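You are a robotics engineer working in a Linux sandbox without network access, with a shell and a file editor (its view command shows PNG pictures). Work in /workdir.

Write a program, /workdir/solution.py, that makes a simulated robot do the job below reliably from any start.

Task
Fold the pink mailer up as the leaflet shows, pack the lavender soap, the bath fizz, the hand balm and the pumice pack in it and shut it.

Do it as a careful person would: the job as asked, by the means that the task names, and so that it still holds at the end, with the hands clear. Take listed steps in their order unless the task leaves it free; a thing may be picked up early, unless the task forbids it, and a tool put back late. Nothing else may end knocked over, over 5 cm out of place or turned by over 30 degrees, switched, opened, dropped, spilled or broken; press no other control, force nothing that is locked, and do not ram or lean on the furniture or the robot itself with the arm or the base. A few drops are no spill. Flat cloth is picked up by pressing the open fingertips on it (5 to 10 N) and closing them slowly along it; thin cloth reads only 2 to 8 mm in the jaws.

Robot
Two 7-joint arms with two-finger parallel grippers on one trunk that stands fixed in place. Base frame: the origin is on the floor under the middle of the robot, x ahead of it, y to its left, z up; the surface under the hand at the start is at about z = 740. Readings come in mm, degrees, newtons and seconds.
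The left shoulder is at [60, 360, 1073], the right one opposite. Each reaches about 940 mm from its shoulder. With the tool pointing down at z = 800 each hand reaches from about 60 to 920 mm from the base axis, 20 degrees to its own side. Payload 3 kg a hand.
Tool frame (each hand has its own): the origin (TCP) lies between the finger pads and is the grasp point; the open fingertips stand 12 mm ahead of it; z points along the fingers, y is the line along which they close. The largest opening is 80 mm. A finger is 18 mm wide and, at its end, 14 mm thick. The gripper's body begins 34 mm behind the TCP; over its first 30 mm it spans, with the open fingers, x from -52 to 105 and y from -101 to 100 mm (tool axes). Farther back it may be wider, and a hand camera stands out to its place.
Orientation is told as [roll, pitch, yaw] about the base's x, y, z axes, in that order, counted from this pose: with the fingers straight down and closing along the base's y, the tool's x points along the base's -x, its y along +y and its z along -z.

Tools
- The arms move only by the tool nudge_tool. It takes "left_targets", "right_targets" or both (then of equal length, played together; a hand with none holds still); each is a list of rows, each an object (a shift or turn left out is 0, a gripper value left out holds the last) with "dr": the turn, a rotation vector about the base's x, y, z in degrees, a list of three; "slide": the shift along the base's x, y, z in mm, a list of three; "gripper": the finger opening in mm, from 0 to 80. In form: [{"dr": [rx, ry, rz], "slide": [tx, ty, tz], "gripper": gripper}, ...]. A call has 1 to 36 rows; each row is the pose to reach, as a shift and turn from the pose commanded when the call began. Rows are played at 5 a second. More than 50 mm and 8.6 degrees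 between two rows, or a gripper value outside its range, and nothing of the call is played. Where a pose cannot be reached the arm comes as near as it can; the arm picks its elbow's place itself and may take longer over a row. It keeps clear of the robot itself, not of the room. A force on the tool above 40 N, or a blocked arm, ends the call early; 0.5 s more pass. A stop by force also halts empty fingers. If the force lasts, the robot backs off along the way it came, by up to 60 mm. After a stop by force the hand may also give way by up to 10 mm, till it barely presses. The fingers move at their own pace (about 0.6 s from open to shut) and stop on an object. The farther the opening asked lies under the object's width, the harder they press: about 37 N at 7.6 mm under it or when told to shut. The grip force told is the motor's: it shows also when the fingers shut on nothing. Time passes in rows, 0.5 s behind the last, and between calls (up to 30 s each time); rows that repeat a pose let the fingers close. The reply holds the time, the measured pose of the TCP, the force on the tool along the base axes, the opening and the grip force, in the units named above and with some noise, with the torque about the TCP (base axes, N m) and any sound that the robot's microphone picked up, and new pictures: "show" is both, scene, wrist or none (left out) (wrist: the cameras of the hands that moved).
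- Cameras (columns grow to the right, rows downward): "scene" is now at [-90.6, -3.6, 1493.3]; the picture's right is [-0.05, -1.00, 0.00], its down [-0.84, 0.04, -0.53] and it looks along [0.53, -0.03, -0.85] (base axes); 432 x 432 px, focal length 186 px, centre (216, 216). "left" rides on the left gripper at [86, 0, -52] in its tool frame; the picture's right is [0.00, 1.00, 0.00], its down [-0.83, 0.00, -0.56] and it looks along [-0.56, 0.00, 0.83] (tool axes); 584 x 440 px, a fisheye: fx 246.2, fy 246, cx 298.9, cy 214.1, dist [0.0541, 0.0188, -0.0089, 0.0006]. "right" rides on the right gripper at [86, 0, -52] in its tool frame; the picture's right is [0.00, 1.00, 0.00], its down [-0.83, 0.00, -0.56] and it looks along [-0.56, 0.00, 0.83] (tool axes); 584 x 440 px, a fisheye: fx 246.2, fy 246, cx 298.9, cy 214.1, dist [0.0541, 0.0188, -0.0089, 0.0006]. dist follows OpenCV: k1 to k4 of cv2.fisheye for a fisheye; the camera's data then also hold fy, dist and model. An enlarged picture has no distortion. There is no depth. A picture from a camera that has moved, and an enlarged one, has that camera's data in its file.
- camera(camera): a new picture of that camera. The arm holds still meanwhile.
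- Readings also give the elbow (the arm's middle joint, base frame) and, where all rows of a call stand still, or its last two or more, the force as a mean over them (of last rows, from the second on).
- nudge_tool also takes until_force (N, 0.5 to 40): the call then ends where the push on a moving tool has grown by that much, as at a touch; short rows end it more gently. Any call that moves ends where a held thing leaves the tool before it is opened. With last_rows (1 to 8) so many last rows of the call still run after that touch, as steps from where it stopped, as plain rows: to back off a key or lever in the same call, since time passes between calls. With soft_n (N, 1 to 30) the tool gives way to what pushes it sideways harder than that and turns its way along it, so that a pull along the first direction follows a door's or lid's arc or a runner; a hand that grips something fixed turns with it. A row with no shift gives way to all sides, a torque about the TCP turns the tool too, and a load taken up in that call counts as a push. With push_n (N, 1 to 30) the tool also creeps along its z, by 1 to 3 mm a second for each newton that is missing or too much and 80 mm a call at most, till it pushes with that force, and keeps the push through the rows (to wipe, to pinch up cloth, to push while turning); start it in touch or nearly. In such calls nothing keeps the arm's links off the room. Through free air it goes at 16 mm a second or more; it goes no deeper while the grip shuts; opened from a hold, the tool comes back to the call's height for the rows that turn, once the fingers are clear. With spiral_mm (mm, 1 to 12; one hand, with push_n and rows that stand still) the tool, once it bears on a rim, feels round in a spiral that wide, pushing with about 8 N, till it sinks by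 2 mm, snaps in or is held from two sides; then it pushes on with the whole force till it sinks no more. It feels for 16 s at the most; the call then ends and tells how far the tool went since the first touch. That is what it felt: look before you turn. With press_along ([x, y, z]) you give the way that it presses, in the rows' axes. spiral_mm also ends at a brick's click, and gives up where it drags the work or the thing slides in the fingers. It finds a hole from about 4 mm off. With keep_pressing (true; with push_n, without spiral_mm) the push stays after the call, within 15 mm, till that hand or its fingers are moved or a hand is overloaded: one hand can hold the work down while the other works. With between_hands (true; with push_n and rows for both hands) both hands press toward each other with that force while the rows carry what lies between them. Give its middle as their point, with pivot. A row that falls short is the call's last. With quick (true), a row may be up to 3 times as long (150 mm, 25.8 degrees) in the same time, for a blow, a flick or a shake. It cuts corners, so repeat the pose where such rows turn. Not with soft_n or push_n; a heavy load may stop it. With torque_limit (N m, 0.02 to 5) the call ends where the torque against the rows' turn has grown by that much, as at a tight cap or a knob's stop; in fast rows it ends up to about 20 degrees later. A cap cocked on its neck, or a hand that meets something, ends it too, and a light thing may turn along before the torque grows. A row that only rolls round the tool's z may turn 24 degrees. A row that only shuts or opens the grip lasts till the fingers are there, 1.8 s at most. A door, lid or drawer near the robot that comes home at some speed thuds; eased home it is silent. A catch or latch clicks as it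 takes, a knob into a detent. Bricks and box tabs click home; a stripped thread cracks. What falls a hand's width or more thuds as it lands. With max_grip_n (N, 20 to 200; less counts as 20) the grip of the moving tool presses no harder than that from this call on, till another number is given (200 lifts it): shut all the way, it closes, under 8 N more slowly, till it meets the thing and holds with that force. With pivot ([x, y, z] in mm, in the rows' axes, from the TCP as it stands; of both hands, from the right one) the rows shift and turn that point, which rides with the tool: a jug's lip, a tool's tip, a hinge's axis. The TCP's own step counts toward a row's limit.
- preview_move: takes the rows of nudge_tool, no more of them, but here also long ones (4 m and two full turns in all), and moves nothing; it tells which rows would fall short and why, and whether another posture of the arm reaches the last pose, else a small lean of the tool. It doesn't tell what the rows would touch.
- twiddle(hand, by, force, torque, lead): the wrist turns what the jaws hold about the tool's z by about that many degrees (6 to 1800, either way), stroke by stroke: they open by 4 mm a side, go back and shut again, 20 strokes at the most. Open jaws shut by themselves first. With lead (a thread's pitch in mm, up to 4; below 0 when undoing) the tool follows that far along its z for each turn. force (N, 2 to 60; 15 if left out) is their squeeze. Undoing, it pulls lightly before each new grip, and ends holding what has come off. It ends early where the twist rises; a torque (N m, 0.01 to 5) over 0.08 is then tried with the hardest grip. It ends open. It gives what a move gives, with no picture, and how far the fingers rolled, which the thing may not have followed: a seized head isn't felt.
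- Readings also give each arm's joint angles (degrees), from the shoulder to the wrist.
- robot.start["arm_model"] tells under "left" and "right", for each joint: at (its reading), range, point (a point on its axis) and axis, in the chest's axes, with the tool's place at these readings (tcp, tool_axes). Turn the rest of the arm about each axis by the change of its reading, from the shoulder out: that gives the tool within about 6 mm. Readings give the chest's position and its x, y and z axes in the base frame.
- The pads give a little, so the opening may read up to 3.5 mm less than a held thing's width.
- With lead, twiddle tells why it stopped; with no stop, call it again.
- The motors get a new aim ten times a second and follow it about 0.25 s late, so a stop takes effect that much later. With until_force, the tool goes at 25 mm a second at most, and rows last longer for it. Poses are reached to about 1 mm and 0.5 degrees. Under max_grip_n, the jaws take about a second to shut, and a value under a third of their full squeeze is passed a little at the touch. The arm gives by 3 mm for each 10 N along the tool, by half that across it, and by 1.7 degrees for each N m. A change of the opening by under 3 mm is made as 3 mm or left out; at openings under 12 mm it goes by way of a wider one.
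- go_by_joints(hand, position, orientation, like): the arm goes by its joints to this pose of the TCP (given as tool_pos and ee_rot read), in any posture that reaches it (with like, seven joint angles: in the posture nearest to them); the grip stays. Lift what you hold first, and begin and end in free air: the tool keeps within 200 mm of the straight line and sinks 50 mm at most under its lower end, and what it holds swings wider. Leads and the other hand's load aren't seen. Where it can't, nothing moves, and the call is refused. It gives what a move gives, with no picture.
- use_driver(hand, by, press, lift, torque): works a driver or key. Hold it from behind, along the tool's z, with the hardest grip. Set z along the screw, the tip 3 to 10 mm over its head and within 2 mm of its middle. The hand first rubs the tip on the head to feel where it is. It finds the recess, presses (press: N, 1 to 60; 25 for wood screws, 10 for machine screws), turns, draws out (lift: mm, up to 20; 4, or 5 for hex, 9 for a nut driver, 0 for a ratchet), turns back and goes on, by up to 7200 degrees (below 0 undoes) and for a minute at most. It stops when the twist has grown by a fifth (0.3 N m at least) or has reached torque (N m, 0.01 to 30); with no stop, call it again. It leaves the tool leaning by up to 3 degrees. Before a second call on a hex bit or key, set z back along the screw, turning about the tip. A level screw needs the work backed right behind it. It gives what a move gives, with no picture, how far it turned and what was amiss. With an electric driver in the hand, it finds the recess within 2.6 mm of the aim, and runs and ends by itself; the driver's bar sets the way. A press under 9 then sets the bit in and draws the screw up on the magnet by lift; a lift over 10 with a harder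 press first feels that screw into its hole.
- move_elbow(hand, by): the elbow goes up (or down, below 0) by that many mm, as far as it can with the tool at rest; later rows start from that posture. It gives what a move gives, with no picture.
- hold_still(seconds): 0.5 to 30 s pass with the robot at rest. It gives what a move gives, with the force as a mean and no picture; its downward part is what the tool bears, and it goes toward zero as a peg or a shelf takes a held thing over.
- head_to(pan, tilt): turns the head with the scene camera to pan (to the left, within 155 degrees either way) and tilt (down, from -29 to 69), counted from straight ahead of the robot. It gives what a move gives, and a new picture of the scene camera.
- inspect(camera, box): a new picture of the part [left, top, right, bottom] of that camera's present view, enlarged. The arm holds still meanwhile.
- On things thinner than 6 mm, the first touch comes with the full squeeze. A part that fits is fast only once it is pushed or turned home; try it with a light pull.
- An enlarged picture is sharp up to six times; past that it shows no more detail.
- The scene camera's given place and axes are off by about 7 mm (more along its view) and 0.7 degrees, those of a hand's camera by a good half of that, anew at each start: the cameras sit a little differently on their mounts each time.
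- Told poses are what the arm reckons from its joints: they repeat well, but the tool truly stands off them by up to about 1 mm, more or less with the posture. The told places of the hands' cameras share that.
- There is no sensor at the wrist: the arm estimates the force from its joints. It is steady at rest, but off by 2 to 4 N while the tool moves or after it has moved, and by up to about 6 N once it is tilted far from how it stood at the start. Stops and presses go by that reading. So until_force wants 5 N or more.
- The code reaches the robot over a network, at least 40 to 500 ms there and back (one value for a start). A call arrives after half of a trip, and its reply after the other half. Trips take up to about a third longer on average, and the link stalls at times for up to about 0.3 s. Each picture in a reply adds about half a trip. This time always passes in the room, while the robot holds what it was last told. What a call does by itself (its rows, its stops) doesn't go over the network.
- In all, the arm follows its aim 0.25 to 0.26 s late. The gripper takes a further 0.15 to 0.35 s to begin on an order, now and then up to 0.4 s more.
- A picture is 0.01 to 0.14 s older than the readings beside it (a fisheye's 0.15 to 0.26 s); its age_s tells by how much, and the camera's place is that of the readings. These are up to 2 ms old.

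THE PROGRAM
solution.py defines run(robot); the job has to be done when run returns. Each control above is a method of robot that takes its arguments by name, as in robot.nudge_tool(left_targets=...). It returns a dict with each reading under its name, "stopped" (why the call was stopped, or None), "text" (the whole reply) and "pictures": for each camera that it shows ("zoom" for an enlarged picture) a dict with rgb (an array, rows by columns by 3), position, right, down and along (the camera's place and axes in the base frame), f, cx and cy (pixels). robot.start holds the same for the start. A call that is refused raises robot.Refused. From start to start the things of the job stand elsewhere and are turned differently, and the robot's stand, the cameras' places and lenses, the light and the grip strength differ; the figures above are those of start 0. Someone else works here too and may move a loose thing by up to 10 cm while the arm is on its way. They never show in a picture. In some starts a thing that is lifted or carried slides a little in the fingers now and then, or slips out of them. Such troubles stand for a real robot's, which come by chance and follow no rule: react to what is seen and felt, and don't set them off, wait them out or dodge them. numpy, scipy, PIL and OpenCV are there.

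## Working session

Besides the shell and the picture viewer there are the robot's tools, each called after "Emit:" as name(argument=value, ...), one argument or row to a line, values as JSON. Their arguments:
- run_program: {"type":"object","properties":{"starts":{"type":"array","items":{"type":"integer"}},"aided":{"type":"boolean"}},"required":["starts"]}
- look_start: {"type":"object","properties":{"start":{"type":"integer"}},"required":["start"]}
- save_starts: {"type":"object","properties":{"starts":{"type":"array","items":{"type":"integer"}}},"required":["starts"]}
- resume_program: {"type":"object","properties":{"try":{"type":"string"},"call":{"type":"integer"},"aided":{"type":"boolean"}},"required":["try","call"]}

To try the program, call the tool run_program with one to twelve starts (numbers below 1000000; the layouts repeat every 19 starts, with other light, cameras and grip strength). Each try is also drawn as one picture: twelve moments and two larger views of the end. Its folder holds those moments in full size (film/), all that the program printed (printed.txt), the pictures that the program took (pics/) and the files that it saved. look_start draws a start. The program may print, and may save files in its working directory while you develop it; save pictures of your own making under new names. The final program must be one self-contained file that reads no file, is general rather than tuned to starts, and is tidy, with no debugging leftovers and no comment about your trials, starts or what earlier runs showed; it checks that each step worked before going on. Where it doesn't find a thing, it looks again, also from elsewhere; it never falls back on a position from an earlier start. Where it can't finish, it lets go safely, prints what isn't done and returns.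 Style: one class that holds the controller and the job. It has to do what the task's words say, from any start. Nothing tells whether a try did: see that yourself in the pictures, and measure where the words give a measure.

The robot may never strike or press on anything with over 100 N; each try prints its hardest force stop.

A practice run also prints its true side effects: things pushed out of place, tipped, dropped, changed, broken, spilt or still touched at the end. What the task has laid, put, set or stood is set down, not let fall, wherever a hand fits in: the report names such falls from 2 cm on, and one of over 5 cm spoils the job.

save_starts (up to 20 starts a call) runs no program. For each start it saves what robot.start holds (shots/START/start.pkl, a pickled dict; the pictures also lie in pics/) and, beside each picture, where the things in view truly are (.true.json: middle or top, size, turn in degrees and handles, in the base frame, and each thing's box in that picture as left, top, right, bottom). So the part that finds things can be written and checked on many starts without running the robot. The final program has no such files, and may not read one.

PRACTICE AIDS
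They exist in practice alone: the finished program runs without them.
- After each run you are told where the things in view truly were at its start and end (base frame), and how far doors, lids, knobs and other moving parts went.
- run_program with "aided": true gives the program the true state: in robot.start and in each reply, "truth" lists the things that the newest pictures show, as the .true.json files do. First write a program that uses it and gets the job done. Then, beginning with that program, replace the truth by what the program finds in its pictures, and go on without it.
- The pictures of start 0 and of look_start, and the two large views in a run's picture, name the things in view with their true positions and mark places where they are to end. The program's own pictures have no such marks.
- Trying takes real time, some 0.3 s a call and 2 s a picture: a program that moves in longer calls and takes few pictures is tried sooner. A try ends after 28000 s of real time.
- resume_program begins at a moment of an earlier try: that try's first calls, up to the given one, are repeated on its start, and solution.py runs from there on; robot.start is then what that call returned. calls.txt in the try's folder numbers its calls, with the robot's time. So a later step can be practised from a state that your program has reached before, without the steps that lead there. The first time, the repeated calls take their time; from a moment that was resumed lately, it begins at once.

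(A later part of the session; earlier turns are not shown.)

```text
truly, at the start (base frame, mm): pink mailer middle [509.0, 28.0, 741.0], turned -34.0 degrees; lavender soap middle [390.0, 298.0, 749.0], turned -178.0 degrees; pink mailer inside top [512.0, 31.0, 743.0], turned -34.0 degrees; bath fizz middle [521.0, 315.0, 749.0], turned -41.0 degrees; hand balm middle [631.0, -325.0, 749.0], turned 176.0 degrees; pumice pack middle [399.0, -324.0, 749.0], turned 9.0 degrees; pink mailer left lid wing middle [508.0, 221.0, 741.0], turned to 0.0 degrees (shut 90.0, open 0.0); pink mailer lid middle [598.0, 161.0, 741.0], turned to -0.0 degrees (shut 90.0, open 0.0); pink mailer tuck flap middle [640.0, 223.0, 741.0], turned to -0.0 degrees (shut 90.0, open 0.0); pink mailer left back ear middle [456.0, 159.0, 741.0], turned to 0.0 degrees (shut 90.0, open 0.0); pink mailer back wall middle [554.0, 95.0, 741.0], turned to -0.0 degrees (shut 90.0, open 0.0); pink mailer right front ear middle [563.0, -103.0, 741.0], turned to -0.0 degrees (shut 90.0, open 0.0); pink mailer right lid wing middle [688.0, 101.0, 741.0], turned to 0.0 degrees (shut 90.0, open 0.0); pink mailer left outer wall middle [403.0, 99.0, 741.0], turned to -0.0 degrees (shut 90.0, open 0.0); pink mailer left wall top middle [376.0, 117.0, 741.0], turned to -0.0 degrees (shut 90.0, open 0.0); pink mailer right back ear middle [651.0, 28.0, 741.0], turned to 0.0 degrees (shut 90.0, open 0.0)
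truly, at the end (base frame, mm): pink mailer middle [480.0, 6.0, 741.0], turned -92.0 degrees; pink mailer left wall top middle [483.0, 101.0, 800.0], turned to 90.2 degrees (shut 90.0, open 0.0); pink mailer right wall top middle [478.0, -89.0, 800.0], turned to 90.2 degrees (shut 90.0, open 0.0); pink mailer left outer wall middle [483.0, 104.0, 771.0], turned to 89.5 degrees (shut 90.0, open 0.0); pink mailer left inner wall middle [483.0, 97.0, 771.0], turned to 89.1 degrees (shut 90.0, open 0.0); pink mailer left lid wing middle [484.0, 90.0, 776.0], turned to 97.1 degrees (shut 90.0, open 0.0); pink mailer right outer wall middle [478.0, -93.0, 771.0], turned to 89.5 degrees (shut 90.0, open 0.0); pink mailer right front ear middle [448.0, -88.0, 769.0], turned to 89.4 degrees (shut 90.0, open 0.0); pink mailer right inner wall middle [478.0, -86.0, 771.0], turned to 89.1 degrees (shut 90.0, open 0.0); pink mailer right lid wing middle [479.0, -76.0, 777.0], turned to 103.3 degrees (shut 90.0, open 0.0); pink mailer lid middle [481.0, 6.0, 797.0], turned to 91.5 degrees (shut 90.0, open 0.0); pink mailer front wall middle [429.0, 7.0, 770.0], turned to 89.2 degrees (shut 90.0, open 0.0); pink mailer tuck flap middle [432.0, 7.0, 769.0], turned to 88.1 degrees (shut 90.0, open 0.0); pink mailer back wall middle [531.0, 4.0, 771.0], turned to 91.2 degrees (shut 90.0, open 0.0)
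truly, parts that move: pink mailer left lid wing turns from 90 (shut) to 0 (open) degrees: 0 at the start, -1.2 to 170.4 on the way, 97.1 at the end; pink mailer lid turns from 90 (shut) to 0 (open) degrees: -0 at the start, -27.6 to 91.5 on the way, 91.5 at the end; pink mailer tuck flap turns from 90 (shut) to 0 (open) degrees: -0 at the start, -0.1 to 113.9 on the way, 88.1 at the end; pink mailer left back ear turns from 90 (shut) to 0 (open) degrees: 0 at the start, -0.7 to 146.1 on the way, 89.5 at the end; pink mailer back wall turns from 90 (shut) to 0 (open) degrees: -0 at the start, -0 to 139.4 on the way, 91.2 at the end; pink mailer right front ear turns from 90 (shut) to 0 (open) degrees: -0 at the start, -33.2 to 163.8 on the way, 89.4 at the end; pink mailer right lid wing turns from 90 (shut) to 0 (open) degrees: 0 at the start, -0.4 to 172 on the way, 103.3 at the end; pink mailer left outer wall turns from 90 (shut) to 0 (open) degrees: -0 at the start, -0 to 90.4 on the way, 89.5 at the end
Could not raise the front and back walls: stopped in row 14 (left hand): the force on the tool passed its limit at 40 N (the readings are from after the stop); the commanded pose is now the measured one
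Could not raise the front and back walls: stopped in row 11 (left hand): the force on the tool passed its limit at 40 N (the readings are from after the stop); the commanded pose is now the measured one
The mailer is folded, packed and shut.
t=586

start 85: the program ran to its end; ended at 530 s after 327 calls; force stops 0; side effects: none; picture: runs/083_start85/film.png
truly, at the start (base frame, mm): pink mailer middle [453.0, 72.0, 741.0], turned -116.0 degrees; lavender soap middle [398.0, 348.0, 749.0], turned 56.0 degrees; pink mailer inside top [456.0, 71.0, 743.0], turned -116.0 degrees; bath fizz middle [505.0, 395.0, 749.0], turned 9.0 degrees; hand balm middle [417.0, -242.0, 749.0], turned -168.0 degrees; pumice pack middle [494.0, -249.0, 749.0], turned 83.0 degrees; pink mailer left inner wall middle [535.0, 245.0, 741.0], turned to -0.0 degrees (shut 90.0, open 0.0); pink mailer left wall top middle [521.0, 217.0, 741.0], turned to -0.0 degrees (shut 90.0, open 0.0); pink mailer left front ear middle [432.0, 212.0, 741.0], turned to -0.0 degrees (shut 90.0, open 0.0); pink mailer left outer wall middle [507.0, 187.0, 741.0], turned to -0.0 degrees (shut 90.0, open 0.0); pink mailer right lid wing middle [550.0, -94.0, 741.0], turned to 0.0 degrees (shut 90.0, open 0.0); pink mailer right back ear middle [473.0, -68.0, 741.0], turned to 0.0 degrees (shut 90.0, open 0.0); pink mailer lid middle [596.0, 4.0, 741.0], turned to -0.0 degrees (shut 90.0, open 0.0); pink mailer left back ear middle [574.0, 144.0, 741.0], turned to 0.0 degrees (shut 90.0, open 0.0); pink mailer tuck flap middle [664.0, -29.0, 741.0], turned to -0.0 degrees (shut 90.0, open 0.0); pink mailer back wall middle [525.0, 38.0, 741.0], turned to -0.0 degrees (shut 90.0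, open 0.0)
truly, at the end (base frame, mm): pink mailer middle [478.0, 1.0, 741.0], turned -90.0 degrees; pink mailer left wall top middle [479.0, 96.0, 800.0], turned to 90.1 degrees (shut 90.0, open 0.0); pink mailer right wall top middle [478.0, -94.0, 799.0], turned to 90.5 degrees (shut 90.0, open 0.0); pink mailer left outer wall middle [479.0, 99.0, 771.0], turned to 89.5 degrees (shut 90.0, open 0.0); pink mailer right outer wall middle [478.0, -98.0, 771.0], turned to 89.5 degrees (shut 90.0, open 0.0); pink mailer right front ear middle [448.0, -94.0, 769.0], turned to 89.4 degrees (shut 90.0, open 0.0); pink mailer left inner wall middle [479.0, 92.0, 771.0], turned to 89.2 degrees (shut 90.0, open 0.0); pink mailer right inner wall middle [478.0, -90.0, 771.0], turned to 88.8 degrees (shut 90.0, open 0.0); pink mailer left lid wing middle [480.0, 85.0, 776.0], turned to 97.8 degrees (shut 90.0, open 0.0); pink mailer right lid wing middle [479.0, -81.0, 777.0], turned to 103.3 degrees (shut 90.0, open 0.0); pink mailer lid middle [479.0, 1.0, 797.0], turned to 91.5 degrees (shut 90.0, open 0.0); pink mailer front wall middle [426.0, 1.0, 770.0], turned to 89.3 degrees (shut 90.0, open 0.0); pink mailer tuck flap middle [429.0, 1.0, 769.0], turned to 88.1 degrees (shut 90.0, open 0.0); pink mailer back wall middle [529.0, 1.0, 771.0], turned to 91.2 degrees (shut 90.0, open 0.0)
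truly, parts that move: pink mailer left inner wall turns from 90 (shut) to 0 (open) degrees: -0 at the start, -0 to 110.3 on the way, 89.2 at the end; pink mailer left wall top turns from 90 (shut) to 0 (open) degrees: -0 at the start, -0 to 98.9 on the way, 90.1 at the end; pink mailer left front ear turns from 90 (shut) to 0 (open) degrees: -0 at the start, -27.9 to 165.3 on the way, 89.4 at the end; pink mailer left outer wall turns from 90 (shut) to 0 (open) degrees: -0 at the start, -0 to 90.5 on the way, 89.5 at the end; pink mailer right lid wing turns from 90 (shut) to 0 (open) degrees: 0 at the start, -1.4 to 172 on the way, 103.3 at the end; pink mailer right back ear turns from 90 (shut) to 0 (open) degrees: 0 at the start, -1 to 143.5 on the way, 89.5 at the end; pink mailer lid turns from 90 (shut) to 0 (open) degrees: -0 at the start, -24.8 to 91.5 on the way, 91.5 at the end; pink mailer left back ear turns from 90 (shut) to 0 (open) degrees: 0 at the start, -7.9 to 151.7 on the way, 89.5 at the end
Could not put the gifts aside: stopped in row 8 (left hand): the held thing left the tool; the commanded pose is now the measured one
The mailer is folded, packed and shut.
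t=529

start 86: the program ran to its end; ended at 595 s after 314 calls; force stops 1, the hardest at 40 N; side effects: none; picture: runs/083_start86/film.png
truly, at the start (base frame, mm): pink mailer middle [343.0, -81.0, 741.0], turned -103.0 degrees; lavender soap middle [294.0, 126.0, 749.0], turned 62.0 degrees; pink mailer inside top [347.0, -82.0, 743.0], turned -103.0 degrees; bath fizz middle [459.0, 368.0, 749.0], turned 99.0 degrees; hand balm middle [460.0, -460.0, 749.0], turned -175.0 degrees; pumice pack middle [515.0, -324.0, 749.0], turned 74.0 degrees; pink mailer left lid wing middle [523.0, -13.0, 741.0], turned to 0.0 degrees (shut 90.0, open 0.0); pink mailer left back ear middle [447.0, 15.0, 741.0], turned to 0.0 degrees (shut 90.0, open 0.0); pink mailer right lid wing middle [473.0, -224.0, 741.0], turned to 0.0 degrees (shut 90.0, open 0.0); mailer leaflet middle [768.0, -75.0, 873.0], turned -103.0 degrees; pink mailer left inner wall middle [387.0, 105.0, 741.0], turned to -0.0 degrees (shut 90.0, open 0.0); pink mailer left wall top middle [380.0, 74.0, 741.0], turned to -0.0 degrees (shut 90.0, open 0.0); pink mailer right back ear middle [393.0, -214.0, 741.0], turned to 0.0 degrees (shut 90.0, open 0.0); pink mailer left outer wall middle [372.0, 43.0, 741.0], turned to -0.0 degrees (shut 90.0, open 0.0); pink mailer lid middle [498.0, -118.0, 741.0], turned to -0.0 degrees (shut 90.0, open 0.0); pink mailer right inner wall middle [299.0, -268.0, 741.0], turned to -0.0 degrees (shut 90.0, open 0.0)
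truly, at the end (base frame, mm): pink mailer middle [482.0, 2.0, 741.0], turned -91.0 degrees; pink mailer left wall top middle [484.0, 97.0, 800.0], turned to 89.9 degrees (shut 90.0, open 0.0); pink mailer right wall top middle [480.0, -93.0, 800.0], turned to 90.2 degrees (shut 90.0, open 0.0); pink mailer left outer wall middle [484.0, 101.0, 771.0], turned to 89.5 degrees (shut 90.0, open 0.0); pink mailer right outer wall middle [479.0, -96.0, 771.0], turned to 89.5 degrees (shut 90.0, open 0.0); pink mailer left inner wall middle [484.0, 94.0, 771.0], turned to 89.4 degrees (shut 90.0, open 0.0); pink mailer left lid wing middle [485.0, 86.0, 776.0], turned to 97.9 degrees (shut 90.0, open 0.0); pink mailer right inner wall middle [480.0, -89.0, 771.0], turned to 89.1 degrees (shut 90.0, open 0.0); pink mailer right lid wing middle [481.0, -80.0, 777.0], turned to 103.3 degrees (shut 90.0, open 0.0); pink mailer lid middle [482.0, 2.0, 797.0], turned to 91.5 degrees (shut 90.0, open 0.0); pink mailer front wall middle [430.0, 4.0, 770.0], turned to 89.2 degrees (shut 90.0, open 0.0); pink mailer tuck flap middle [433.0, 3.0, 769.0], turned to 88.1 degrees (shut 90.0, open 0.0); pink mailer back wall middle [533.0, 1.0, 771.0], turned to 91.2 degrees (shut 90.0, open 0.0)
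truly, parts that move: pink mailer left lid wing turns from 90 (shut) to 0 (open) degrees: 0 at the start, -0.2 to 170 on the way, 97.9 at the end; pink mailer left back ear turns from 90 (shut) to 0 (open) degrees: 0 at the start, -7.7 to 151.3 on the way, 89.5 at the end; pink mailer right lid wing turns from 90 (shut) to 0 (open) degrees: 0 at the start, -0.8 to 172 on the way, 103.3 at the end; pink mailer left inner wall turns from 90 (shut) to 0 (open) degrees: -0 at the start, -0 to 108.1 on the way, 89.4 at the end; pink mailer left wall top turns from 90 (shut) to 0 (open) degrees: -0 at the start, -0 to 98.9 on the way, 89.9 at the end; pink mailer right back ear turns from 90 (shut) to 0 (open) degrees: 0 at the start, -0.8 to 145.2 on the way, 89.5 at the end; pink mailer left outer wall turns from 90 (shut) to 0 (open) degrees: -0 at the start, -0 to 90.4 on the way, 89.5 at the end; pink mailer lid turns from 90 (shut) to 0 (open) degrees: -0 at the start, -23.9 to 91.5 on the way, 91.5 at the end
The mailer is folded, packed and shut.
t=593

start 87: the program ran to its end; ended at 682 s after 412 calls; force stops 6, the hardest at 60 N; side effects: none; picture: runs/083_start87/film.png
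truly, at the start (base frame, mm): pink mailer middle [482.0, -4.0, 741.0], turned -88.0 degrees; lavender soap middle [384.0, 219.0, 749.0], turned 143.0 degrees; pink mailer inside top [486.0, -4.0, 743.0], turned -88.0 degrees; bath fizz middle [403.0, 371.0, 749.0], turned -88.0 degrees; hand balm middle [430.0, -338.0, 749.0], turned -157.0 degrees; pumice pack middle [571.0, -418.0, 749.0], turned -167.0 degrees; pink mailer left inner wall middle [476.0, 187.0, 741.0], turned to -0.0 degrees (shut 90.0, open 0.0); pink mailer left lid wing middle [639.0, 109.0, 741.0], turned to 0.0 degrees (shut 90.0, open 0.0); pink mailer left back ear middle [558.0, 116.0, 741.0], turned to 0.0 degrees (shut 90.0, open 0.0); pink mailer left wall top middle [477.0, 156.0, 741.0], turned to -0.0 degrees (shut 90.0, open 0.0); pink mailer left outer wall middle [478.0, 123.0, 741.0], turned to -0.0 degrees (shut 90.0, open 0.0); pink mailer right inner wall middle [488.0, -195.0, 741.0], turned to -0.0 degrees (shut 90.0, open 0.0); pink mailer right back ear middle [565.0, -119.0, 741.0], turned to 0.0 degrees (shut 90.0, open 0.0); pink mailer right lid wing middle [645.0, -107.0, 741.0], turned to 0.0 degrees (shut 90.0, open 0.0); pink mailer right wall top middle [487.0, -164.0, 741.0], turned to -0.0 degrees (shut 90.0, open 0.0); pink mailer right outer wall middle [486.0, -132.0, 741.0], turned to -0.0 degrees (shut 90.0, open 0.0)
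truly, at the end (base frame, mm): pink mailer middle [477.0, 4.0, 741.0], turned -91.0 degrees; pink mailer left wall top middle [479.0, 99.0, 800.0], turned to 90.1 degrees (shut 90.0, open 0.0); pink mailer right wall top middle [475.0, -91.0, 800.0], turned to 89.9 degrees (shut 90.0, open 0.0); pink mailer left outer wall middle [479.0, 103.0, 771.0], turned to 89.5 degrees (shut 90.0, open 0.0); pink mailer left inner wall middle [479.0, 96.0, 771.0], turned to 89.2 degrees (shut 90.0, open 0.0); pink mailer right outer wall middle [475.0, -94.0, 771.0], turned to 89.5 degrees (shut 90.0, open 0.0); pink mailer left lid wing middle [480.0, 89.0, 776.0], turned to 97.4 degrees (shut 90.0, open 0.0); pink mailer right front ear middle [446.0, -90.0, 769.0], turned to 89.4 degrees (shut 90.0, open 0.0); pink mailer right inner wall middle [475.0, -87.0, 771.0], turned to 89.4 degrees (shut 90.0, open 0.0); pink mailer right lid wing middle [476.0, -78.0, 777.0], turned to 103.3 degrees (shut 90.0, open 0.0); pink mailer lid middle [478.0, 4.0, 797.0], turned to 91.5 degrees (shut 90.0, open 0.0); pink mailer front wall middle [425.0, 5.0, 770.0], turned to 89.2 degrees (shut 90.0, open 0.0); pink mailer tuck flap middle [428.0, 5.0, 769.0], turned to 88.0 degrees (shut 90.0, open 0.0); pink mailer back wall middle [528.0, 3.0, 771.0], turned to 91.2 degrees (shut 90.0, open 0.0)
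truly, parts that move: pink mailer left inner wall turns from 90 (shut) to 0 (open) degrees: -0 at the start, -0 to 108.6 on the way, 89.2 at the end; pink mailer left lid wing turns from 90 (shut) to 0 (open) degrees: 0 at the start, -1.3 to 172 on the way, 97.4 at the end; pink mailer left back ear turns from 90 (shut) to 0 (open) degrees: 0 at the start, -0.7 to 146.9 on the way, 89.4 at the end; pink mailer left wall top turns from 90 (shut) to 0 (open) degrees: -0 at the start, -0 to 99.1 on the way, 90.1 at the end; pink mailer left outer wall turns from 90 (shut) to 0 (open) degrees: -0 at the start, -0 to 90.4 on the way, 89.5 at the end; pink mailer right inner wall turns from 90 (shut) to 0 (open) degrees: -0 at the start, -0 to 106.8 on the way, 89.4 at the end; pink mailer right back ear turns from 90 (shut) to 0 (open) degrees: 0 at the start, -6.9 to 153.1 on the way, 89.5 at the end; pink mailer right lid wing turns from 90 (shut) to 0 (open) degrees: 0 at the start, 0 to 172 on the way, 103.3 at the end
Could not raise the front and back walls: stopped in row 14 (left hand): the force on the tool passed its limit at 40 N (the readings are from after the stop); the commanded pose is now the measured one
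Could not raise the front and back walls: stopped in row 20 (left hand): the force on the tool passed its limit at 40 N (the readings are from after the stop); the commanded pose is now the measured one
Could not raise the front and back walls: stopped in row 19 (left hand): the force on the tool passed its limit at 40 N (the readings are from after the stop); the commanded pose is now the measured one
Could not turn the mailer round: stopped in row 1 (left hand): the force on the tool passed its limit at 41 N (the readings are from after the stop); the commanded pose is now the measured one
Could not pack the hand balm: stopped in row 9 (right hand): the held thing left the tool; the commanded pose is now the measured one
The mailer is folded, packed and shut.
t=682
```

```bash
cd /workdir && sed -n '/== 3/,/== 5/p' runs/083_start87/log.txt | cut -c1-250
```

```text
== 3 raise the front and back walls call 66 t=86
 67 t89 get_under_front:961 R[-27 -137 166.8] F[-1 0 0] w0.0 box[-1 0 1 -0]  
  tidied left [18 1 21 144 49 24 -89] 
# f06 get_under_front:963 ok=1 seen 0.85 n586 cpu0.2 at[458 -67 -1] err[1.2 0.3 0.0] 
 72 t94 get_under_front:969 L[-10 70 14.8] F[1 -2 -1] w79.9 box[-1 -0 1 -0]  
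 73 t98 prise_base:947 R[-28 -132 6.7] F[-2 0 0] w0.0 box[-1 -0 1 -0]  
 74 t100 prise_base:948 R[-28 -132 0.4] F[-1 0 2] w0.0 box[-1 -0 1 -0]  TOUCH
 75 t101 prise_base:948 R[-28 -132 1.9] F[-1 0 -0] w0.0 box[-1 -0 1 -0]  
 76 t103 prise_base:949 L[-10 70 7.5] F[1 0 0] w79.9 box[-1 -0 1 -0]  TOUCH
 77 t104 prise_base:949 L[-10 70 7.1] F[-0 1 17] w79.9 box[-1 -0 1 -0]  
 78 t105 prise_base:950 R[-28 -121 0.4] F[-2 -8 1] w0.0 box[-1 1 1 -0]  
 79 t113 prise_base:951 R[-28 -40 107.1] F[-3 -3 2] w0.0 q[-62 54 76] box[-0 23 42 0] ba=52 fr=6 
 80 t114 prise_base:951 R[-28 -33 110.7] F[-2 -3 -0] w0.0 q[-61 54 76] box[-0 25 43 0] ba=56 fr=5 
 81 t116 prise_base:952 R[-28 -162 62.9] F[-1 -1 1] w0.0 box[-0 4 18 -0] ba=20 ou-=3 
 82 t120 get_under_front:974 R[34 -88 22.2] F[-2 -1 -0] w0.0 box[-0 -0 20 -0] ba=22 ou+=3 ou-=3 
 83 t124 get_under_front:976 R[34 -81 40.3] F[-3 -6 2] w0.0 box[-0 1 23 0] ba=26 ou+=3 ou-=3 
 84 t128 get_under_front:977 L[-10 3 59.9] F[1 -0 -2] w79.9 box[-1 5 23 1] ba=25 
 85 t131 get_under_front:979 L[-9 2 9.4] F[0 -5 15] w79.9 R[34 -89 26.3] F[-1 -2 -4] w0.0 box[0 1 3 1] fr=40 ba=20 
 86 t135 pin_front:994 R[34 -50 46.8] F[-1 -3 1] w0.0 q[-46 53 58] box[0 20 1 2] fr=76 ba=17 NOTE stopped in row 14 (left hand): the force on the tool passed its limit at 40 N (the readings are from after the stop); the commanded pose is now the meas
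    q [19 39 29 126 52 3 -102] [-46 53 58 137 -10 22 -71]
!! FAILED raise the front and back walls RuntimeError('stopped in row 14 (left hand): the force on the tool passed its limit at 40 N (the readings are from after the stop); the commanded pose is now the measured one')
 87 t136 let_go:461 R[34 -50 46.7] F[0 -3 -1] w15.8 box[-0 20 1 2] fr=77 ba=17 
 88 t137 let_go:462 R[45 -84 88.4] F[-2 -1 -1] w15.8 box[0 21 0 2] fr=44 ba=17 
 89 t139 let_go:463 R[46 -110 239.6] F[-1 -1 -1] w15.8 q[-80 42 92] box[0 20 1 2] fr=44 ba=17 
 90 t140 home:442 R[22 -163 251.8] F[-2 0 2] w15.8 q[-101 30 110] box[1 20 1 2] fr=44 ba=17 
  tidied right [5 -28 0 153 0 55 5] 
 92 t145 let_go:461 L[-9 7 7.5] F[2 -1 -1] w79.9 box[1 21 0 2] fr=44 ba=17 
 93 t147 let_go:462 L[-9 31 56.2] F[-0 -0 -2] w79.9 box[1 23 16 2] fr=44 ba=18 
 94 t148 let_go:463 L[-9 56 240.2] F[2 0 -1] w79.9 box[1 23 16 2] fr=44 ba=18 
 95 t151 home:442 L[-36 390 279.2] F[-0 1 0] w79.9 box[1 23 16 2] fr=44 ba=18 
# f07 insist:1331 ok=1 seen 0.88 n532 cpu2.8 at[461 -39 1] err[1.4 -1.5 -0.2] fr=43/44(0.9) ba=17/18(0.0)
 99 t157 get_under_front:961 R[-28 -137 167.9] F[-2 -0 -1] w0.0 box[-1 1 16 0] fr=44 ba=18 
  tidied left [16 -1 21 146 51 25 -91] 
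# f08 get_under_front:963 ok=1 seen 0.79 n616 cpu0.2 at[462 -39 1] err[1.6 -1.7 -0.1] B=18/?(0.0) fr=43/44(0.7) ba=18/18(0.0)
104 t163 get_under_front:969 L[-10 70 14.1] F[1 -1 0] w79.9 box[-2 2 16 0] ba=18 fr=44 
105 t165 get_under_front:973 L[-10 70 7.6] F[0 0 0] w79.9 box[-2 2 17 0] ba=18 fr=44 TOUCH
106 t166 get_under_front:973 L[-10 70 7.1] F[-1 0 19] w79.9 box[-2 2 16 0] ba=18 fr=44 
107 t168 get_under_front:974 R[34 -87 21.9] F[-1 -0 1] w0.0 box[-2 2 16 0] ba=18 fr=44 
108 t171 get_under_front:976 R[34 -80 40.2] F[-2 1 -0] w0.0 box[-1 3 20 0] ba=22 fr=44 ou+=3 ou-=3 
109 t174 get_under_front:977 L[-10 2 59.6] F[1 -0 -1] w79.9 box[-1 3 20 0] fr=44 ba=22 
110 t178 get_under_front:979 L[-10 3 7.3] F[-1 -2 14] w79.9 R[34 -89 27.2] F[-1 -0 1] w0.0 box[-1 -3 0 0] fr=51 ba=14 
111 t183 pin_front:994 R[34 -24 36.7] F[-2 -2 2] w0.0 q[24 30 1] box[-1 3 0 1] fr=132 ba=15 NOTE stopped in row 20 (left hand): the force on the tool passed its limit at 40 N (the readings are from after the stop); the commanded pose is now the measu
    q [20 37 27 127 62 4 -111] [24 30 1 126 68 44 -120]
!! FAILED raise the front and back walls RuntimeError('stopped in row 20 (left hand): the force on the tool passed its limit at 40 N (the readings are from after the stop); the commanded pose is now the measured one')
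112 t184 let_go:461 R[34 -25 36.3] F[-4 -2 3] w15.8 box[4 4 0 2] fr=131 ba=16 
113 t186 let_go:462 R[45 -59 76.9] F[-1 -2 -1] w15.8 box[6 13 1 5] fr=71 ba=17 
114 t187 let_go:463 R[44 -84 239.9] F[-1 -0 0] w15.8 box[6 13 1 5] fr=71 ba=17 
115 t190 home:442 R[-37 -292 278.2] F[0 -1 1] w15.8 box[7 13 1 5] fr=71 ba=17 
116 t191 let_go:461 L[-10 6 7.5] F[1 0 -0] w79.9 box[7 13 0 5] fr=71 ba=17 
117 t192 let_go:462 L[-9 30 57.2] F[1 -1 -0] w79.9 box[6 16 16 5] fr=71 ba=17 
118 t194 let_go:463 L[-10 55 240.3] F[0 -1 -2] w79.9 box[6 16 16 5] fr=71 ba=17 
119 t197 home:442 L[-25 369 280.3] F[-0 1 -0] w79.9 box[6 16 16 5] fr=71 ba=17 
# f09 insist:1331 ok=1 seen 0.89 n579 cpu2.6 at[470 -24 6] err[1.9 -1.8 -0.1] fr=70/71(0.7) ba=17/17(0.0)
123 t203 get_under_front:961 R[-28 -138 166.4] F[-1 2 1] w0.0 box[-2 2 16 -0] fr=71 ba=17 
  tidied left [17 -3 19 148 52 23 -89] 
# f10 get_under_front:963 ok=1 seen 0.78 n544 cpu0.1 at[469 -24 6] err[1.4 -1.6 -0.1] B=18/?(0.0) fr=69/71(0.7) ba=18/17(0.0)
128 t208 get_under_front:969 L[-9 70 14.6] F[1 -0 -1] w79.9 box[-1 2 16 -0] ba=17 fr=71 
129 t210 get_under_front:973 L[-10 70 7.7] F[1 -0 1] w79.9 box[-1 2 16 -0] ba=17 fr=71 TOUCH
130 t211 get_under_front:973 L[-10 70 7.2] F[0 -0 20] w79.9 box[-1 2 16 -0] ba=17 fr=71 
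131 t213 get_under_front:974 R[34 -89 22.1] F[-2 -2 0] w0.0 box[-1 2 16 -0] ba=17 fr=71 
132 t216 get_under_front:977 L[-10 2 60.0] F[0 0 -2] w79.9 box[-1 2 16 -0] fr=71 ba=17 
133 t220 get_under_front:979 L[-10 4 7.2] F[-2 0 13] w79.9 R[34 -89 26.5] F[-1 0 -0] w0.0 box[-2 -4 0 0] fr=71 ba=14 
134 t224 pin_front:994 R[34 -34 41.2] F[-1 -1 2] w0.0 q[14 32 11] box[-1 1 0 1] fr=121 ba=14 NOTE stopped in row 19 (left hand): the force on the tool passed its limit at 40 N (the readings are from after the stop); the commanded pose is now the meas
    q [18 37 29 127 69 2 -114] [14 32 11 123 57 43 -115]
!! FAILED raise the front and back walls RuntimeError('stopped in row 19 (left hand): the force on the tool passed its limit at 40 N (the readings are from after the stop); the commanded pose is now the measured one')
135 t225 let_go:461 R[34 -34 41.1] F[-2 -2 2] w15.8 box[2 4 0 2] fr=116 ba=15 
136 t227 let_go:462 R[45 -67 81.9] F[-3 0 0] w15.8 box[2 8 0 4] fr=71 ba=16 
137 t228 let_go:463 R[42 -93 240.2] F[-1 -1 0] w15.8 box[3 8 0 4] fr=71 ba=16 
138 t231 home:442 R[-69 -302 278.9] F[-1 -2 -0] w15.8 box[3 8 1 4] fr=71 ba=16 
139 t232 let_go:461 L[-9 6 7.4] F[1 -0 1] w79.9 box[3 8 0 4] fr=71 ba=16 
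140 t234 let_go:462 L[-10 31 56.4] F[0 0 -1] w79.9 box[3 10 16 3] fr=71 ba=17 
141 t235 let_go:463 L[-7 56 240.6] F[2 0 -2] w79.9 box[3 10 16 3] fr=71 ba=17 
142 t238 home:442 L[-4 355 279.7] F[0 1 2] w79.9 box[3 10 16 4] fr=71 ba=17 
# f11 insist:1331 ok=1 seen 0.87 n601 cpu2.5 at[473 -14 9] err[1.7 -1.6 0.0] fr=71/71(0.7) ba=16/17(0.0)
146 t244 get_under_front:961 R[-28 -137 167.4] F[0 -2 -0] w0.0 box[-1 2 16 -0] fr=71 ba=17 
  tidied left [18 -4 19 150 54 21 -88] 
# f12 get_under_front:963 ok=1 seen 0.83 n571 cpu0.1 at[473 -14 9] err[1.5 -1.5 -0.0] B=17/?(0.0) fr=70/71(0.8) ba=17/17(0.0)
151 t249 get_under_front:969 L[-10 70 14.1] F[1 -1 -0] w79.9 box[-1 2 16 -0] ba=17 fr=71 
152 t251 get_under_front:973 L[-10 70 7.6] F[1 1 2] w79.9 box[-2 2 16 -0] ba=17 fr=71 TOUCH
153 t252 get_under_front:973 L[-10 70 7.1] F[1 2 20] w79.9 box[-2 2 15 -0] ba=17 fr=71 
154 t255 get_under_front:974 R[33 -89 21.9] F[-1 -0 0] w0.0 box[-2 2 15 -0] ba=17 fr=71 
155 t258 get_under_front:977 L[-10 2 59.9] F[-0 -0 -2] w79.9 box[-2 2 16 -0] fr=71 ba=17 
156 t262 get_under_front:979 L[-9 3 7.2] F[-1 1 14] w79.9 R[33 -90 26.3] F[-2 -1 1] w0.0 box[-2 -4 0 0] fr=71 ba=14 
157 t266 pin_front:994 R[33 -26 32.7] F[-2 -6 5] w0.0 q[7 36 21] box[-2 -2 0 0] fr=137 ba=14 fe+=-4 fe-=-4 
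158 t268 crease:989 R[33 -23 29.1] F[-4 -2 17] w0.0 box[-2 -2 0 0] fr=143 ba=14 fe+=-17 fe-=-17 
159 t269 crease:989 R[33 -21 24.8] F[-9 -0 28] w0.0 box[-2 -2 0 0] fr=148 ba=14 fe+=-30 fe-=-30 
160 t270 crease:989 R[33 -20 24.3] F[-9 1 31] w0.0 box[-2 -2 0 0] fr=149 ba=14 fe+=-32 fe-=-35 
161 t272 pin_front:996 L[-9 60 100.5] F[1 -1 -2] w79.9 q[16 15 26] box[-2 -2 0 0] fr=150 fe+=-32 ba=16 fe-=-34 
162 t273 crease:989 R[33 -22 23.3] F[-6 2 26] w0.0 box[-2 -2 0 0] fr=149 fe+=-32 ba=16 fe-=-33 
163 t273 crease:989 R[33 -22 23.2] F[-9 -3 32] w0.0 box[-2 -2 0 0] fr=149 fe+=-32 ba=16 fe-=-33 
164 t274 crease:989 R[33 -22 23.2] F[-7 -0 28] w0.0 box[-2 -2 0 0] fr=149 fe+=-32 ba=16 fe-=-33 
  elbow left [16 16 26 142 69 8 -102] None ['left hand out of reach, approached as far as the arm can: row 1']
166 t278 raise_back:1015 L[33 249 34.5] F[1 -0 -2] w0.0 box[-2 -4 0 0] fr=149 fe+=-32 ba=16 fe-=-33 
167 t282 raise_back:1016 L[33 91 185.1] F[2 1 -2] w0.0 box[-2 -4 0 0] fr=149 fe+=-32 li=10 ba=72 fe-=-33 
168 t285 raise_back:1018 L[33 63 45.0] F[2 2 -1] w0.0 box[-2 -4 0 0] fr=149 ba=83 li=6 fe+=-32 fe-=-33 
169 t287 raise_back:1019 L[33 26 39.1] F[0 5 3] w0.0 box[-2 -4 0 0] fr=149 ba=126 li=-6 fe+=-32 fe-=-33 
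170 t288 crease:989 L[34 23 34.8] F[1 1 12] w0.0 box[-2 -4 0 0] fr=149 ba=131 li=-14 fe+=-32 fe-=-33 
171 t290 crease:989 L[34 23 30.5] F[-1 1 19] w0.0 box[-2 -4 0 0] ba=136 fr=149 li=-22 fe+=-32 fe-=-33 
172 t290 crease:989 L[34 22 28.8] F[-1 1 22] w0.0 box[-1 -4 0 0] ba=138 fr=149 li=-26 fe+=-32 be+=-3 fe-=-33 
174 t299 raise_back:1022 L[32 227 115.5] F[1 0 -1] w0.0 box[-1 -4 0 0] fr=149 fe+=-32 ba=78 li=-12 fe-=-33 
175 t302 raise_walls:1030 R[19 -117 96.2] F[-1 -0 -1] w0.0 box[-5 11 0 3] fr=89 li=-12 fe+=-15 fe-=-15 ba=77 
176 t306 home:442 L[14 329 279.2] F[-1 -0 -0] w0.0 R[-93 -323 279.4] F[-1 -1 0] w0.0 box[-5 -4 0 3] li=-12 fe-=-15 ba=77 fr=89 
# f13 raise_walls:1033 ok=1 seen 0.69 n515 cpu0.6 at[467 -0 12] err[1.8 1.0 0.2] fr=71/89(0.4) ba=77/77(0.8) li=-11/-12(0.1)
== 4 turn the mailer round call 179 t=306
180 t309 turn_round:1052 R[-69 -466 259.6] F[-1 -0 0] w0.0 box[-2 -0 0 -0] li=-12 ba=77 
181 t313 take_front:1039 L[-68 -70 54.2] F[-3 -0 5] w34.0 box[-2 -1 0 -0] fe-=-15 fr=90 ba=77 li=-12 fe+=-15 NOTE stopped in row 18 (left hand): the force on the tool passed its limit at 40 N (the readings are from after the stop); the commanded pose
    q [13 47 46 105 -44 66 94] [-13 -12 -2 141 -0 50 -14]
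182 t315 take_front:1039 R[-69 -466 260.4] F[1 -1 1] w0.0 box[-2 -0 1 -0] fe-=-15 fr=90 ba=77 li=-12 fe+=-15 
183 t316 take_front:1039 L[-68 -70 53.9] F[-2 0 5] w34.3 box[-2 -0 1 -0] fe-=-15 fr=90 ba=77 li=-12 fe+=-15 NOTE stopped in row 1 (left hand): the force on the tool passed its limit at 60 N (the readings are from after the stop); the commanded pose i
    q [13 47 45 105 -44 66 93] [-13 -12 -2 141 -0 51 -14]
184 t316 take_front:1039 R[-69 -466 260.4] F[-3 0 1] w0.0 box[-2 -0 1 -0] fe-=-15 fr=90 ba=77 li=-12 fe+=-15 
185 t317 take_front:1039 L[-67 -70 53.9] F[-1 1 7] w34.3 box[-1 -1 1 -0] fe-=-15 fr=90 ba=77 li=-12 fe+=-15 NOTE stopped in row 1 (left hand): the force on the tool passed its limit at 41 N (the readings are from after the stop); the commanded pose i
    q [13 47 45 105 -44 66 93] [-12 -12 -1 141 -0 51 -14]
!! FAILED turn the mailer round RuntimeError('stopped in row 1 (left hand): the force on the tool passed its limit at 41 N (the readings are from after the stop); the commanded pose is now the measured one')
186 t319 home:442 R[-106 -314 280.1] F[-1 -1 -0] w0.0 box[-1 -1 0 -0] fe-=-15 fr=90 ba=77 li=-12 fe+=-15 
187 t321 let_go:461 L[-68 -70 54.0] F[-0 -1 0] w50.2 box[-2 0 0 -0] fe-=-15 fr=89 ba=77 li=-12 fe+=-15 
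188 t322 let_go:462 L[-69 -88 105.8] F[-1 2 1] w50.2 box[-2 0 0 -0] fe-=-15 fr=89 ba=77 li=-12 fe+=-15 
189 t324 let_go:463 L[-64 -63 240.3] F[-2 0 0] w50.2 box[-2 0 0 -0] li=-12 fe-=-15 fr=89 ba=77 
190 t325 home:442 L[-31 68 252.8] F[-1 0 0] w50.2 box[-2 0 0 -0] li=-12 ba=77 fr=89 fe-=-15 
  tidied left [5 -29 0 153 0 55 4] 
# f14 insist:1331 ok=1 seen 0.69 n511 cpu0.3 at[467 -0 12] err[1.2 0.7 -0.1] fr=76/89(0.4) ba=77/77(0.6) li=-11/-12(0.2)
195 t331 turn_round:1052 R[-65 -466 259.9] F[-2 1 0] w0.0 box[-1 -0 0 0] li=-12 ba=77 
196 t335 take_front:1039 L[-70 -58 27.2] F[0 1 1] w34.0 box[-1 -0 0 0] fe-=-15 fr=89 ba=77 li=-12 fe+=-15 
197 t336 take_front:1041 L[-70 -58 25.6] F[-1 1 -0] w2.6 box[-1 -0 1 0] fe-=-15 fr=75 ba=75 li=-12 fe+=-15 
198 t340 turn_round:1055 L[-32 78 26.3] F[1 1 1] w2.6 box[4 -0 1 -102] fe-=-15 fr=90 ba=74 li=-12 fe+=-15 
199 t342 home:442 R[329 -40 280.0] F[0 -1 -0] w0.0 box[-0 -0 1 0] fe-=-15 fr=90 ba=74 li=-12 fe+=-15 
# f15 turn_round:1060 ok=1 seen 0.49 n448 cpu0.2 at[472 1 -90] err[2.3 0.9 -0.3] fr=90/90(0.6) ba=74/74(0.0) li=-11/-12(0.3)
== 5 fold in the first front ear call 202 t=342
```

```bash
cd /workdir && grep -h -A1 "passed its limit" runs/083_start{76,77,78,82,84,86}/log.txt | grep -v FAILED | cut -c1-230; for s in 76 77 78 79 80 81 82 83 84 85 86 87; do echo $s $(grep -E "crease:|pin_front" runs/083_start$s/log.txt | tail -11 | head -8 | sed -E 's/.* [LR]\[[-0-9]+ [-0-9]+ ([-0-9.]+)\] F\[[-0-9]+ [-0-9]+ ([-0-9]+)\].* fr=([0-9]+).*/\1:\2N:\3/') $(grep "raise_walls.* ok=" runs/083_start$s/log.txt | tail -1 | grep -o "fr=.*"); done
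```

```text
 61 t70 set_aside:810 L[386 -167 17.9] F[-1 1 3] w43.2 box[-1 2 0 0]  NOTE stopped in row 6 (left hand): the force on the tool passed its limit at 40 N (the readings are from after the stop); the commanded pose is now the measured
    q [-28 35 15 122 -19 26 2] [-23 -32 27 153 17 57 -9]
--
 87 t158 pin_front:994 L[34 -55 47.6] F[1 -3 0] w0.0 q[-57 61 61] box[1 16 2 2] fr=76 ba=17 NOTE stopped in row 13 (right hand): the force on the tool passed its limit at 40 N (the readings are from after the stop); the commanded 
    q [-57 61 61 142 -37 22 -51] [21 38 31 128 59 1 -108]
 88 t159 let_go:461 L[33 -55 47.4] F[2 -3 0] w15.7 box[-0 16 2 1] fr=77 ba=17 
--
112 t212 pin_front:994 L[33 -58 47.6] F[1 -3 1] w0.0 q[33 23 -11] box[1 5 3 1] fr=84 ba=16 NOTE stopped in row 12 (right hand): the force on the tool passed its limit at 40 N (the readings are from after the stop); the commanded p
    q [33 23 -11 137 75 47 -127] [22 36 29 128 69 2 -116]
113 t213 let_go:461 L[33 -58 47.9] F[1 -3 1] w15.7 box[1 5 3 1] fr=84 ba=16 
--
 86 t104 lay_out:909 L[137 115 0.4] F[-1 -0 1] w0.0 box[1 0 0 -0]  NOTE stopped in row 7 (left hand): the force on the tool passed its limit at 40 N (the readings are from after the stop); the commanded pose is now the measured on
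    q [12 23 20 154 -60 9 91] [20 25 7 143 -14 12 40]
--
 64 t97 lay_out:909 L[141 118 0.3] F[-0 -0 -0] w3.6 box[1 2 0 -0]  NOTE stopped in row 7 (left hand): the force on the tool passed its limit at 40 N (the readings are from after the stop); the commanded pose is now the measured on
    q [24 19 3 164 29 -2 -2] [19 30 19 136 -32 18 66]
--
 94 t135 pin_front:994 R[33 -53 47.1] F[1 -1 -0] w0.0 q[-51 59 60] box[0 18 1 2] fr=76 ba=17 NOTE stopped in row 14 (left hand): the force on the tool passed its limit at 40 N (the readings are from after the stop); the commanded 
    q [19 39 29 126 51 2 -101] [-51 59 60 136 -25 24 -60]
 95 t136 let_go:461 R[34 -53 46.8] F[2 -1 -1] w15.8 box[-1 19 1 1] fr=76 ba=17 
--
119 t180 pin_front:994 R[33 -63 46.9] F[2 -1 -0] w0.0 q[22 26 -1] box[-1 3 3 1] fr=79 ba=16 NOTE stopped in row 11 (left hand): the force on the tool passed its limit at 40 N (the readings are from after the stop); the commanded p
    q [20 37 28 127 60 3 -109] [22 26 -1 131 68 44 -124]
120 t181 let_go:461 R[33 -63 46.4] F[1 -1 -1] w16.1 box[-1 3 2 1] fr=80 ba=16 
--
169 t276 turn_round:1055 L[-29 95 27.1] F[-0 0 1] w2.9 box[15 22 1 -95] fe-=-16 fr=90 ba=74 li=-11 fe+=-16 NOTE stopped in row 16 (left hand): the force on the tool passed its limit at 40 N (the readings are from after the stop); 
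    q [-23 40 53 137 -65 34 -6] [-6 -12 -8 141 -2 51 -13]
--
201 t383 latch_side:1187 R[94 -9 16.4] F[-1 1 2] w16.4 box[-1 -1 1 -0] in+=109 to+=70 fr=87 NOTE stopped in row 2 (right hand): the force on the tool passed its limit at 40 N (the readings are from after the stop); the commanded p
    q [38 22 0 144 -8 12 -44] [-7 32 33 135 -47 23 66]
76 34.9:5N:129 28.1:10N:136 23.5:23N:141 21.8:30N:144 100.2:-4N:147 20.4:26N:147 20.2:26N:147 20.2:26N:147 fr=87/88(0.5) ba=79/79(0.0) li=-10/-11(0.2)
77 34.2:5N:135 29.9:16N:142 25.1:28N:146 24.0:30N:148 99.7:1N:150 22.5:26N:150 22.4:25N:150 21.9:34N:150 fr=89/90(0.7) ba=76/77(0.8) li=-9/-10(0.2)
78 35.2:4N:133 28.7:12N:138 24.9:25N:143 23.1:31N:146 100.3:-3N:148 21.7:28N:148 21.6:28N:148 21.6:27N:148 fr=89/90(0.6) ba=79/79(0.8) li=-12/-13(0.2)
79 34.8:5N:132 28.2:13N:137 23.6:25N:143 22.1:30N:146 99.2:-0N:148 20.5:26N:148 20.4:26N:148 20.4:26N:148 fr=85/89(0.6) ba=79/79(0.8) li=-10/-10(0.1)
80 34.4:2N:133 27.8:8N:138 23.8:22N:143 21.7:32N:147 100.6:2N:149 20.3:28N:149 20.3:28N:149 20.3:28N:149 fr=89/90(0.6) ba=78/79(0.8) li=-10/-11(0.2)
81 35.2:5N:129 27.9:10N:136 23.4:23N:142 21.3:30N:145 99.3:-3N:148 19.8:26N:148 19.8:26N:148 19.7:26N:148 fr=88/88(0.7) ba=80/80(0.8) li=-11/-12(0.2)
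82 34.6:2N:134 28.7:12N:139 24.2:26N:144 22.6:28N:147 100.3:0N:148 21.1:25N:148 21.1:25N:148 20.9:29N:149 fr=89/90(0.7) ba=78/79(0.8) li=-11/-12(0.2)
83 34.9:5N:132 28.2:14N:138 23.7:26N:143 22.0:30N:146 99.4:-2N:148 20.3:26N:148 20.2:26N:148 20.2:26N:148 fr=89/89(0.7) ba=78/78(0.8) li=-10/-11(0.2)
84 34.6:4N:135 30.3:15N:141 25.6:27N:146 24.2:29N:148 100.6:2N:149 23.3:27N:149 23.2:27N:150 23.2:26N:150 fr=87/89(0.5) ba=77/77(0.8) li=-10/-11(0.1)
85 34.9:4N:132 28.3:11N:138 24.3:24N:143 22.4:31N:146 100.0:-2N:148 20.8:27N:148 20.8:27N:148 20.7:27N:148 fr=86/89(0.4) ba=77/78(0.8) li=-9/-10(0.2)
86 34.1:4N:131 27.9:10N:137 23.1:24N:143 21.4:31N:146 100.6:-0N:148 20.1:27N:148 20.1:27N:148 20.1:27N:148 fr=89/89(0.6) ba=78/78(0.8) li=-8/-10(0.2)
87 32.7:5N:137 29.1:17N:143 24.8:28N:148 24.3:31N:149 100.5:-2N:150 23.3:26N:149 23.2:32N:149 23.2:28N:149 fr=71/89(0.4) ba=77/77(0.8) li=-11/-12(0.1)
```

```bash
cd /workdir && for s in 76 77 78 79 80 81 82 83 84 85 86 87; do echo "-- $s"; grep -E "get_under_front:979|pin_front:994" runs/083_start$s/log.txt | cut -c1-170; done; for s in 63 72; do grep -E -B1 -A1 "pin_front.*NOTE" runs/081_start$s/log.txt | cut -c1-170; done
```

```text
-- 76
113 t163 get_under_front:979 R[-9 1 9.9] F[-0 -5 17] w79.9 L[34 -89 26.0] F[-1 -1 -3] w0.0 box[-1 -1 4 0] fr=38 ba=21 
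114 t168 pin_front:994 L[34 -23 34.9] F[1 1 5] w0.0 q[-39 63 57] box[0 6 0 2] fr=129 ba=16 
-- 77
 86 t154 get_under_front:979 R[-9 3 8.4] F[2 -5 20] w79.8 L[34 -89 25.5] F[1 -2 -4] w0.0 box[-0 1 3 0] fr=41 ba=19 
 87 t158 pin_front:994 L[34 -55 47.6] F[1 -3 0] w0.0 q[-57 61 61] box[1 16 2 2] fr=76 ba=17 NOTE stopped in row 13 (right hand): the force on the tool passed its limit at
111 t209 get_under_front:979 R[-10 3 6.6] F[1 -1 15] w79.8 L[34 -89 26.4] F[1 -1 0] w0.0 box[-1 -2 0 0] fr=50 ba=14 
112 t212 pin_front:994 L[33 -58 47.6] F[1 -3 1] w0.0 q[33 23 -11] box[1 5 3 1] fr=84 ba=16 NOTE stopped in row 12 (right hand): the force on the tool passed its limit at 
135 t259 get_under_front:979 R[-10 4 6.7] F[-0 -1 15] w79.8 L[34 -89 26.5] F[2 -0 1] w0.0 box[-0 -2 0 0] fr=50 ba=14 
136 t264 pin_front:994 L[33 -24 34.2] F[-1 -2 5] w0.0 q[34 27 -8] box[0 1 0 1] fr=135 ba=14 
-- 78
115 t165 get_under_front:979 R[-9 1 9.7] F[-0 -6 14] w80.0 L[34 -89 26.0] F[2 -1 -4] w0.0 box[0 -0 3 1] fr=41 ba=20 
116 t170 pin_front:994 L[34 -22 35.2] F[1 -1 4] w0.0 q[-50 69 61] box[1 5 0 1] fr=133 ba=15 
-- 79
126 t204 get_under_front:979 L[-9 2 8.9] F[-2 -4 16] w79.5 R[33 -90 25.7] F[1 -1 -3] w0.0 box[0 1 3 1] fr=40 ba=19 
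127 t209 pin_front:994 R[33 -22 34.8] F[-1 -1 5] w0.0 q[-31 49 50] box[1 6 0 1] fr=132 ba=15 
-- 80
 94 t146 get_under_front:979 R[-9 0 9.1] F[-1 -5 16] w79.8 L[34 -89 25.5] F[0 -4 -7] w0.0 box[0 -1 3 0] fr=42 ba=20 
 95 t150 pin_front:994 L[33 -22 34.4] F[1 -1 2] w0.0 q[-46 61 58] box[1 5 0 2] fr=133 ba=15 
-- 81
 94 t173 get_under_front:979 L[-9 2 8.7] F[-3 -2 17] w79.8 R[34 -89 25.3] F[1 -2 -5] w0.0 box[2 2 2 1] fr=41 ba=19 
 95 t178 pin_front:994 R[34 -22 35.2] F[-0 -4 5] w0.0 q[-21 41 42] box[3 7 0 2] fr=129 ba=16 
-- 82
 94 t172 get_under_front:979 R[-9 0 10.8] F[1 -6 20] w79.7 L[34 -90 26.3] F[2 1 -5] w0.0 box[0 -4 6 -0] fr=38 ba=22 
 95 t177 pin_front:994 L[34 -22 34.6] F[0 -1 2] w0.0 q[-40 55 56] box[1 4 0 2] fr=134 ba=15 
-- 83
114 t153 get_under_front:979 R[-9 2 9.6] F[-2 -5 16] w79.8 L[34 -89 26.2] F[1 -1 -3] w0.0 box[1 -1 4 1] fr=41 ba=21 
115 t158 pin_front:994 L[33 -22 34.9] F[0 -1 5] w0.0 q[-34 51 52] box[2 5 0 1] fr=132 ba=16 
-- 84
 93 t132 get_under_front:979 L[-10 1 9.4] F[1 -2 20] w79.8 R[34 -89 26.1] F[2 1 -2] w0.0 box[-1 -1 4 1] fr=41 ba=20 
 94 t135 pin_front:994 R[33 -53 47.1] F[1 -1 -0] w0.0 q[-51 59 60] box[0 18 1 2] fr=76 ba=17 NOTE stopped in row 14 (left hand): the force on the tool passed its limit at
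118 t178 get_under_front:979 L[-9 3 6.9] F[-1 2 16] w80.0 R[34 -89 26.6] F[2 -1 -0] w0.0 box[-1 -3 0 0] fr=50 ba=14 
119 t180 pin_front:994 R[33 -63 46.9] F[2 -1 -0] w0.0 q[22 26 -1] box[-1 3 3 1] fr=79 ba=16 NOTE stopped in row 11 (left hand): the force on the tool passed its limit at 
142 t221 get_under_front:979 L[-9 3 7.3] F[-2 -1 14] w79.8 R[33 -89 27.1] F[1 -0 0] w0.0 box[-1 -3 0 1] fr=50 ba=14 
143 t226 pin_front:994 R[34 -24 34.6] F[-1 -4 4] w0.0 q[16 31 10] box[0 1 0 1] fr=135 ba=14 
-- 85
104 t141 get_under_front:979 R[-9 1 9.8] F[-1 -4 20] w79.6 L[33 -89 25.9] F[2 -3 -4] w0.0 box[1 -2 4 0] fr=41 ba=20 
105 t145 pin_front:994 L[33 -22 34.9] F[1 -3 4] w0.0 q[-48 66 59] box[2 5 0 1] fr=132 ba=15 
-- 86
 86 t154 get_under_front:979 R[-9 1 9.6] F[-2 -6 18] w79.4 L[34 -89 25.6] F[1 -2 -4] w0.0 box[-0 -2 4 1] fr=40 ba=21 
 87 t159 pin_front:994 L[33 -22 34.1] F[0 -3 4] w0.0 q[-49 62 58] box[1 5 0 2] fr=131 ba=15 
-- 87
 85 t131 get_under_front:979 L[-9 2 9.4] F[0 -5 15] w79.9 R[34 -89 26.3] F[-1 -2 -4] w0.0 box[0 1 3 1] fr=40 ba=20 
 86 t135 pin_front:994 R[34 -50 46.8] F[-1 -3 1] w0.0 q[-46 53 58] box[0 20 1 2] fr=76 ba=17 NOTE stopped in row 14 (left hand): the force on the tool passed its limit at
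110 t178 get_under_front:979 L[-10 3 7.3] F[-1 -2 14] w79.9 R[34 -89 27.2] F[-1 -0 1] w0.0 box[-1 -3 0 0] fr=51 ba=14 
111 t183 pin_front:994 R[34 -24 36.7] F[-2 -2 2] w0.0 q[24 30 1] box[-1 3 0 1] fr=132 ba=15 NOTE stopped in row 20 (left hand): the force on the tool passed its limit at 
133 t220 get_under_front:979 L[-10 4 7.2] F[-2 0 13] w79.9 R[34 -89 26.5] F[-1 0 -0] w0.0 box[-2 -4 0 0] fr=71 ba=14 
134 t224 pin_front:994 R[34 -34 41.2] F[-1 -1 2] w0.0 q[14 32 11] box[-1 1 0 1] fr=121 ba=14 NOTE stopped in row 19 (left hand): the force on the tool passed its limit at
156 t262 get_under_front:979 L[-9 3 7.2] F[-1 1 14] w79.9 R[33 -90 26.3] F[-2 -1 1] w0.0 box[-2 -4 0 0] fr=71 ba=14 
157 t266 pin_front:994 R[33 -26 32.7] F[-2 -6 5] w0.0 q[7 36 21] box[-2 -2 0 0] fr=137 ba=14 fe+=-4 fe-=-4 
 94 t148 get_under_front:978 R[-9 1 9.5] F[-2 -4 21] w79.9 L[34 -90 25.4] F[-1 -2 -6] w0.0 box[1 -2 4 0] fr=41 ba=20 
 95 t151 pin_front:991 L[34 -52 47.8] F[-0 -4 -4] w0.0 q[-41 51 56] box[2 14 2 1] fr=81 ba=16 NOTE stopped in row 14 (right hand): the force on the tool passed its limit 
    q [-41 51 56 130 -2 27 -78] [13 42 31 126 27 2 -81]
--
120 t197 get_under_front:978 R[-10 3 7.0] F[-3 0 14] w79.6 L[34 -90 26.2] F[-1 -2 -2] w0.0 box[-0 -4 0 -0] fr=50 ba=14 
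121 t200 pin_front:991 L[33 -70 43.9] F[-1 -2 -4] w0.0 q[15 28 5] box[0 9 2 1] fr=67 ba=16 NOTE stopped in row 9 (right hand): the force on the tool passed its limit at 4
    q [15 28 5 127 65 41 -125] [14 40 30 126 38 2 -92]
```

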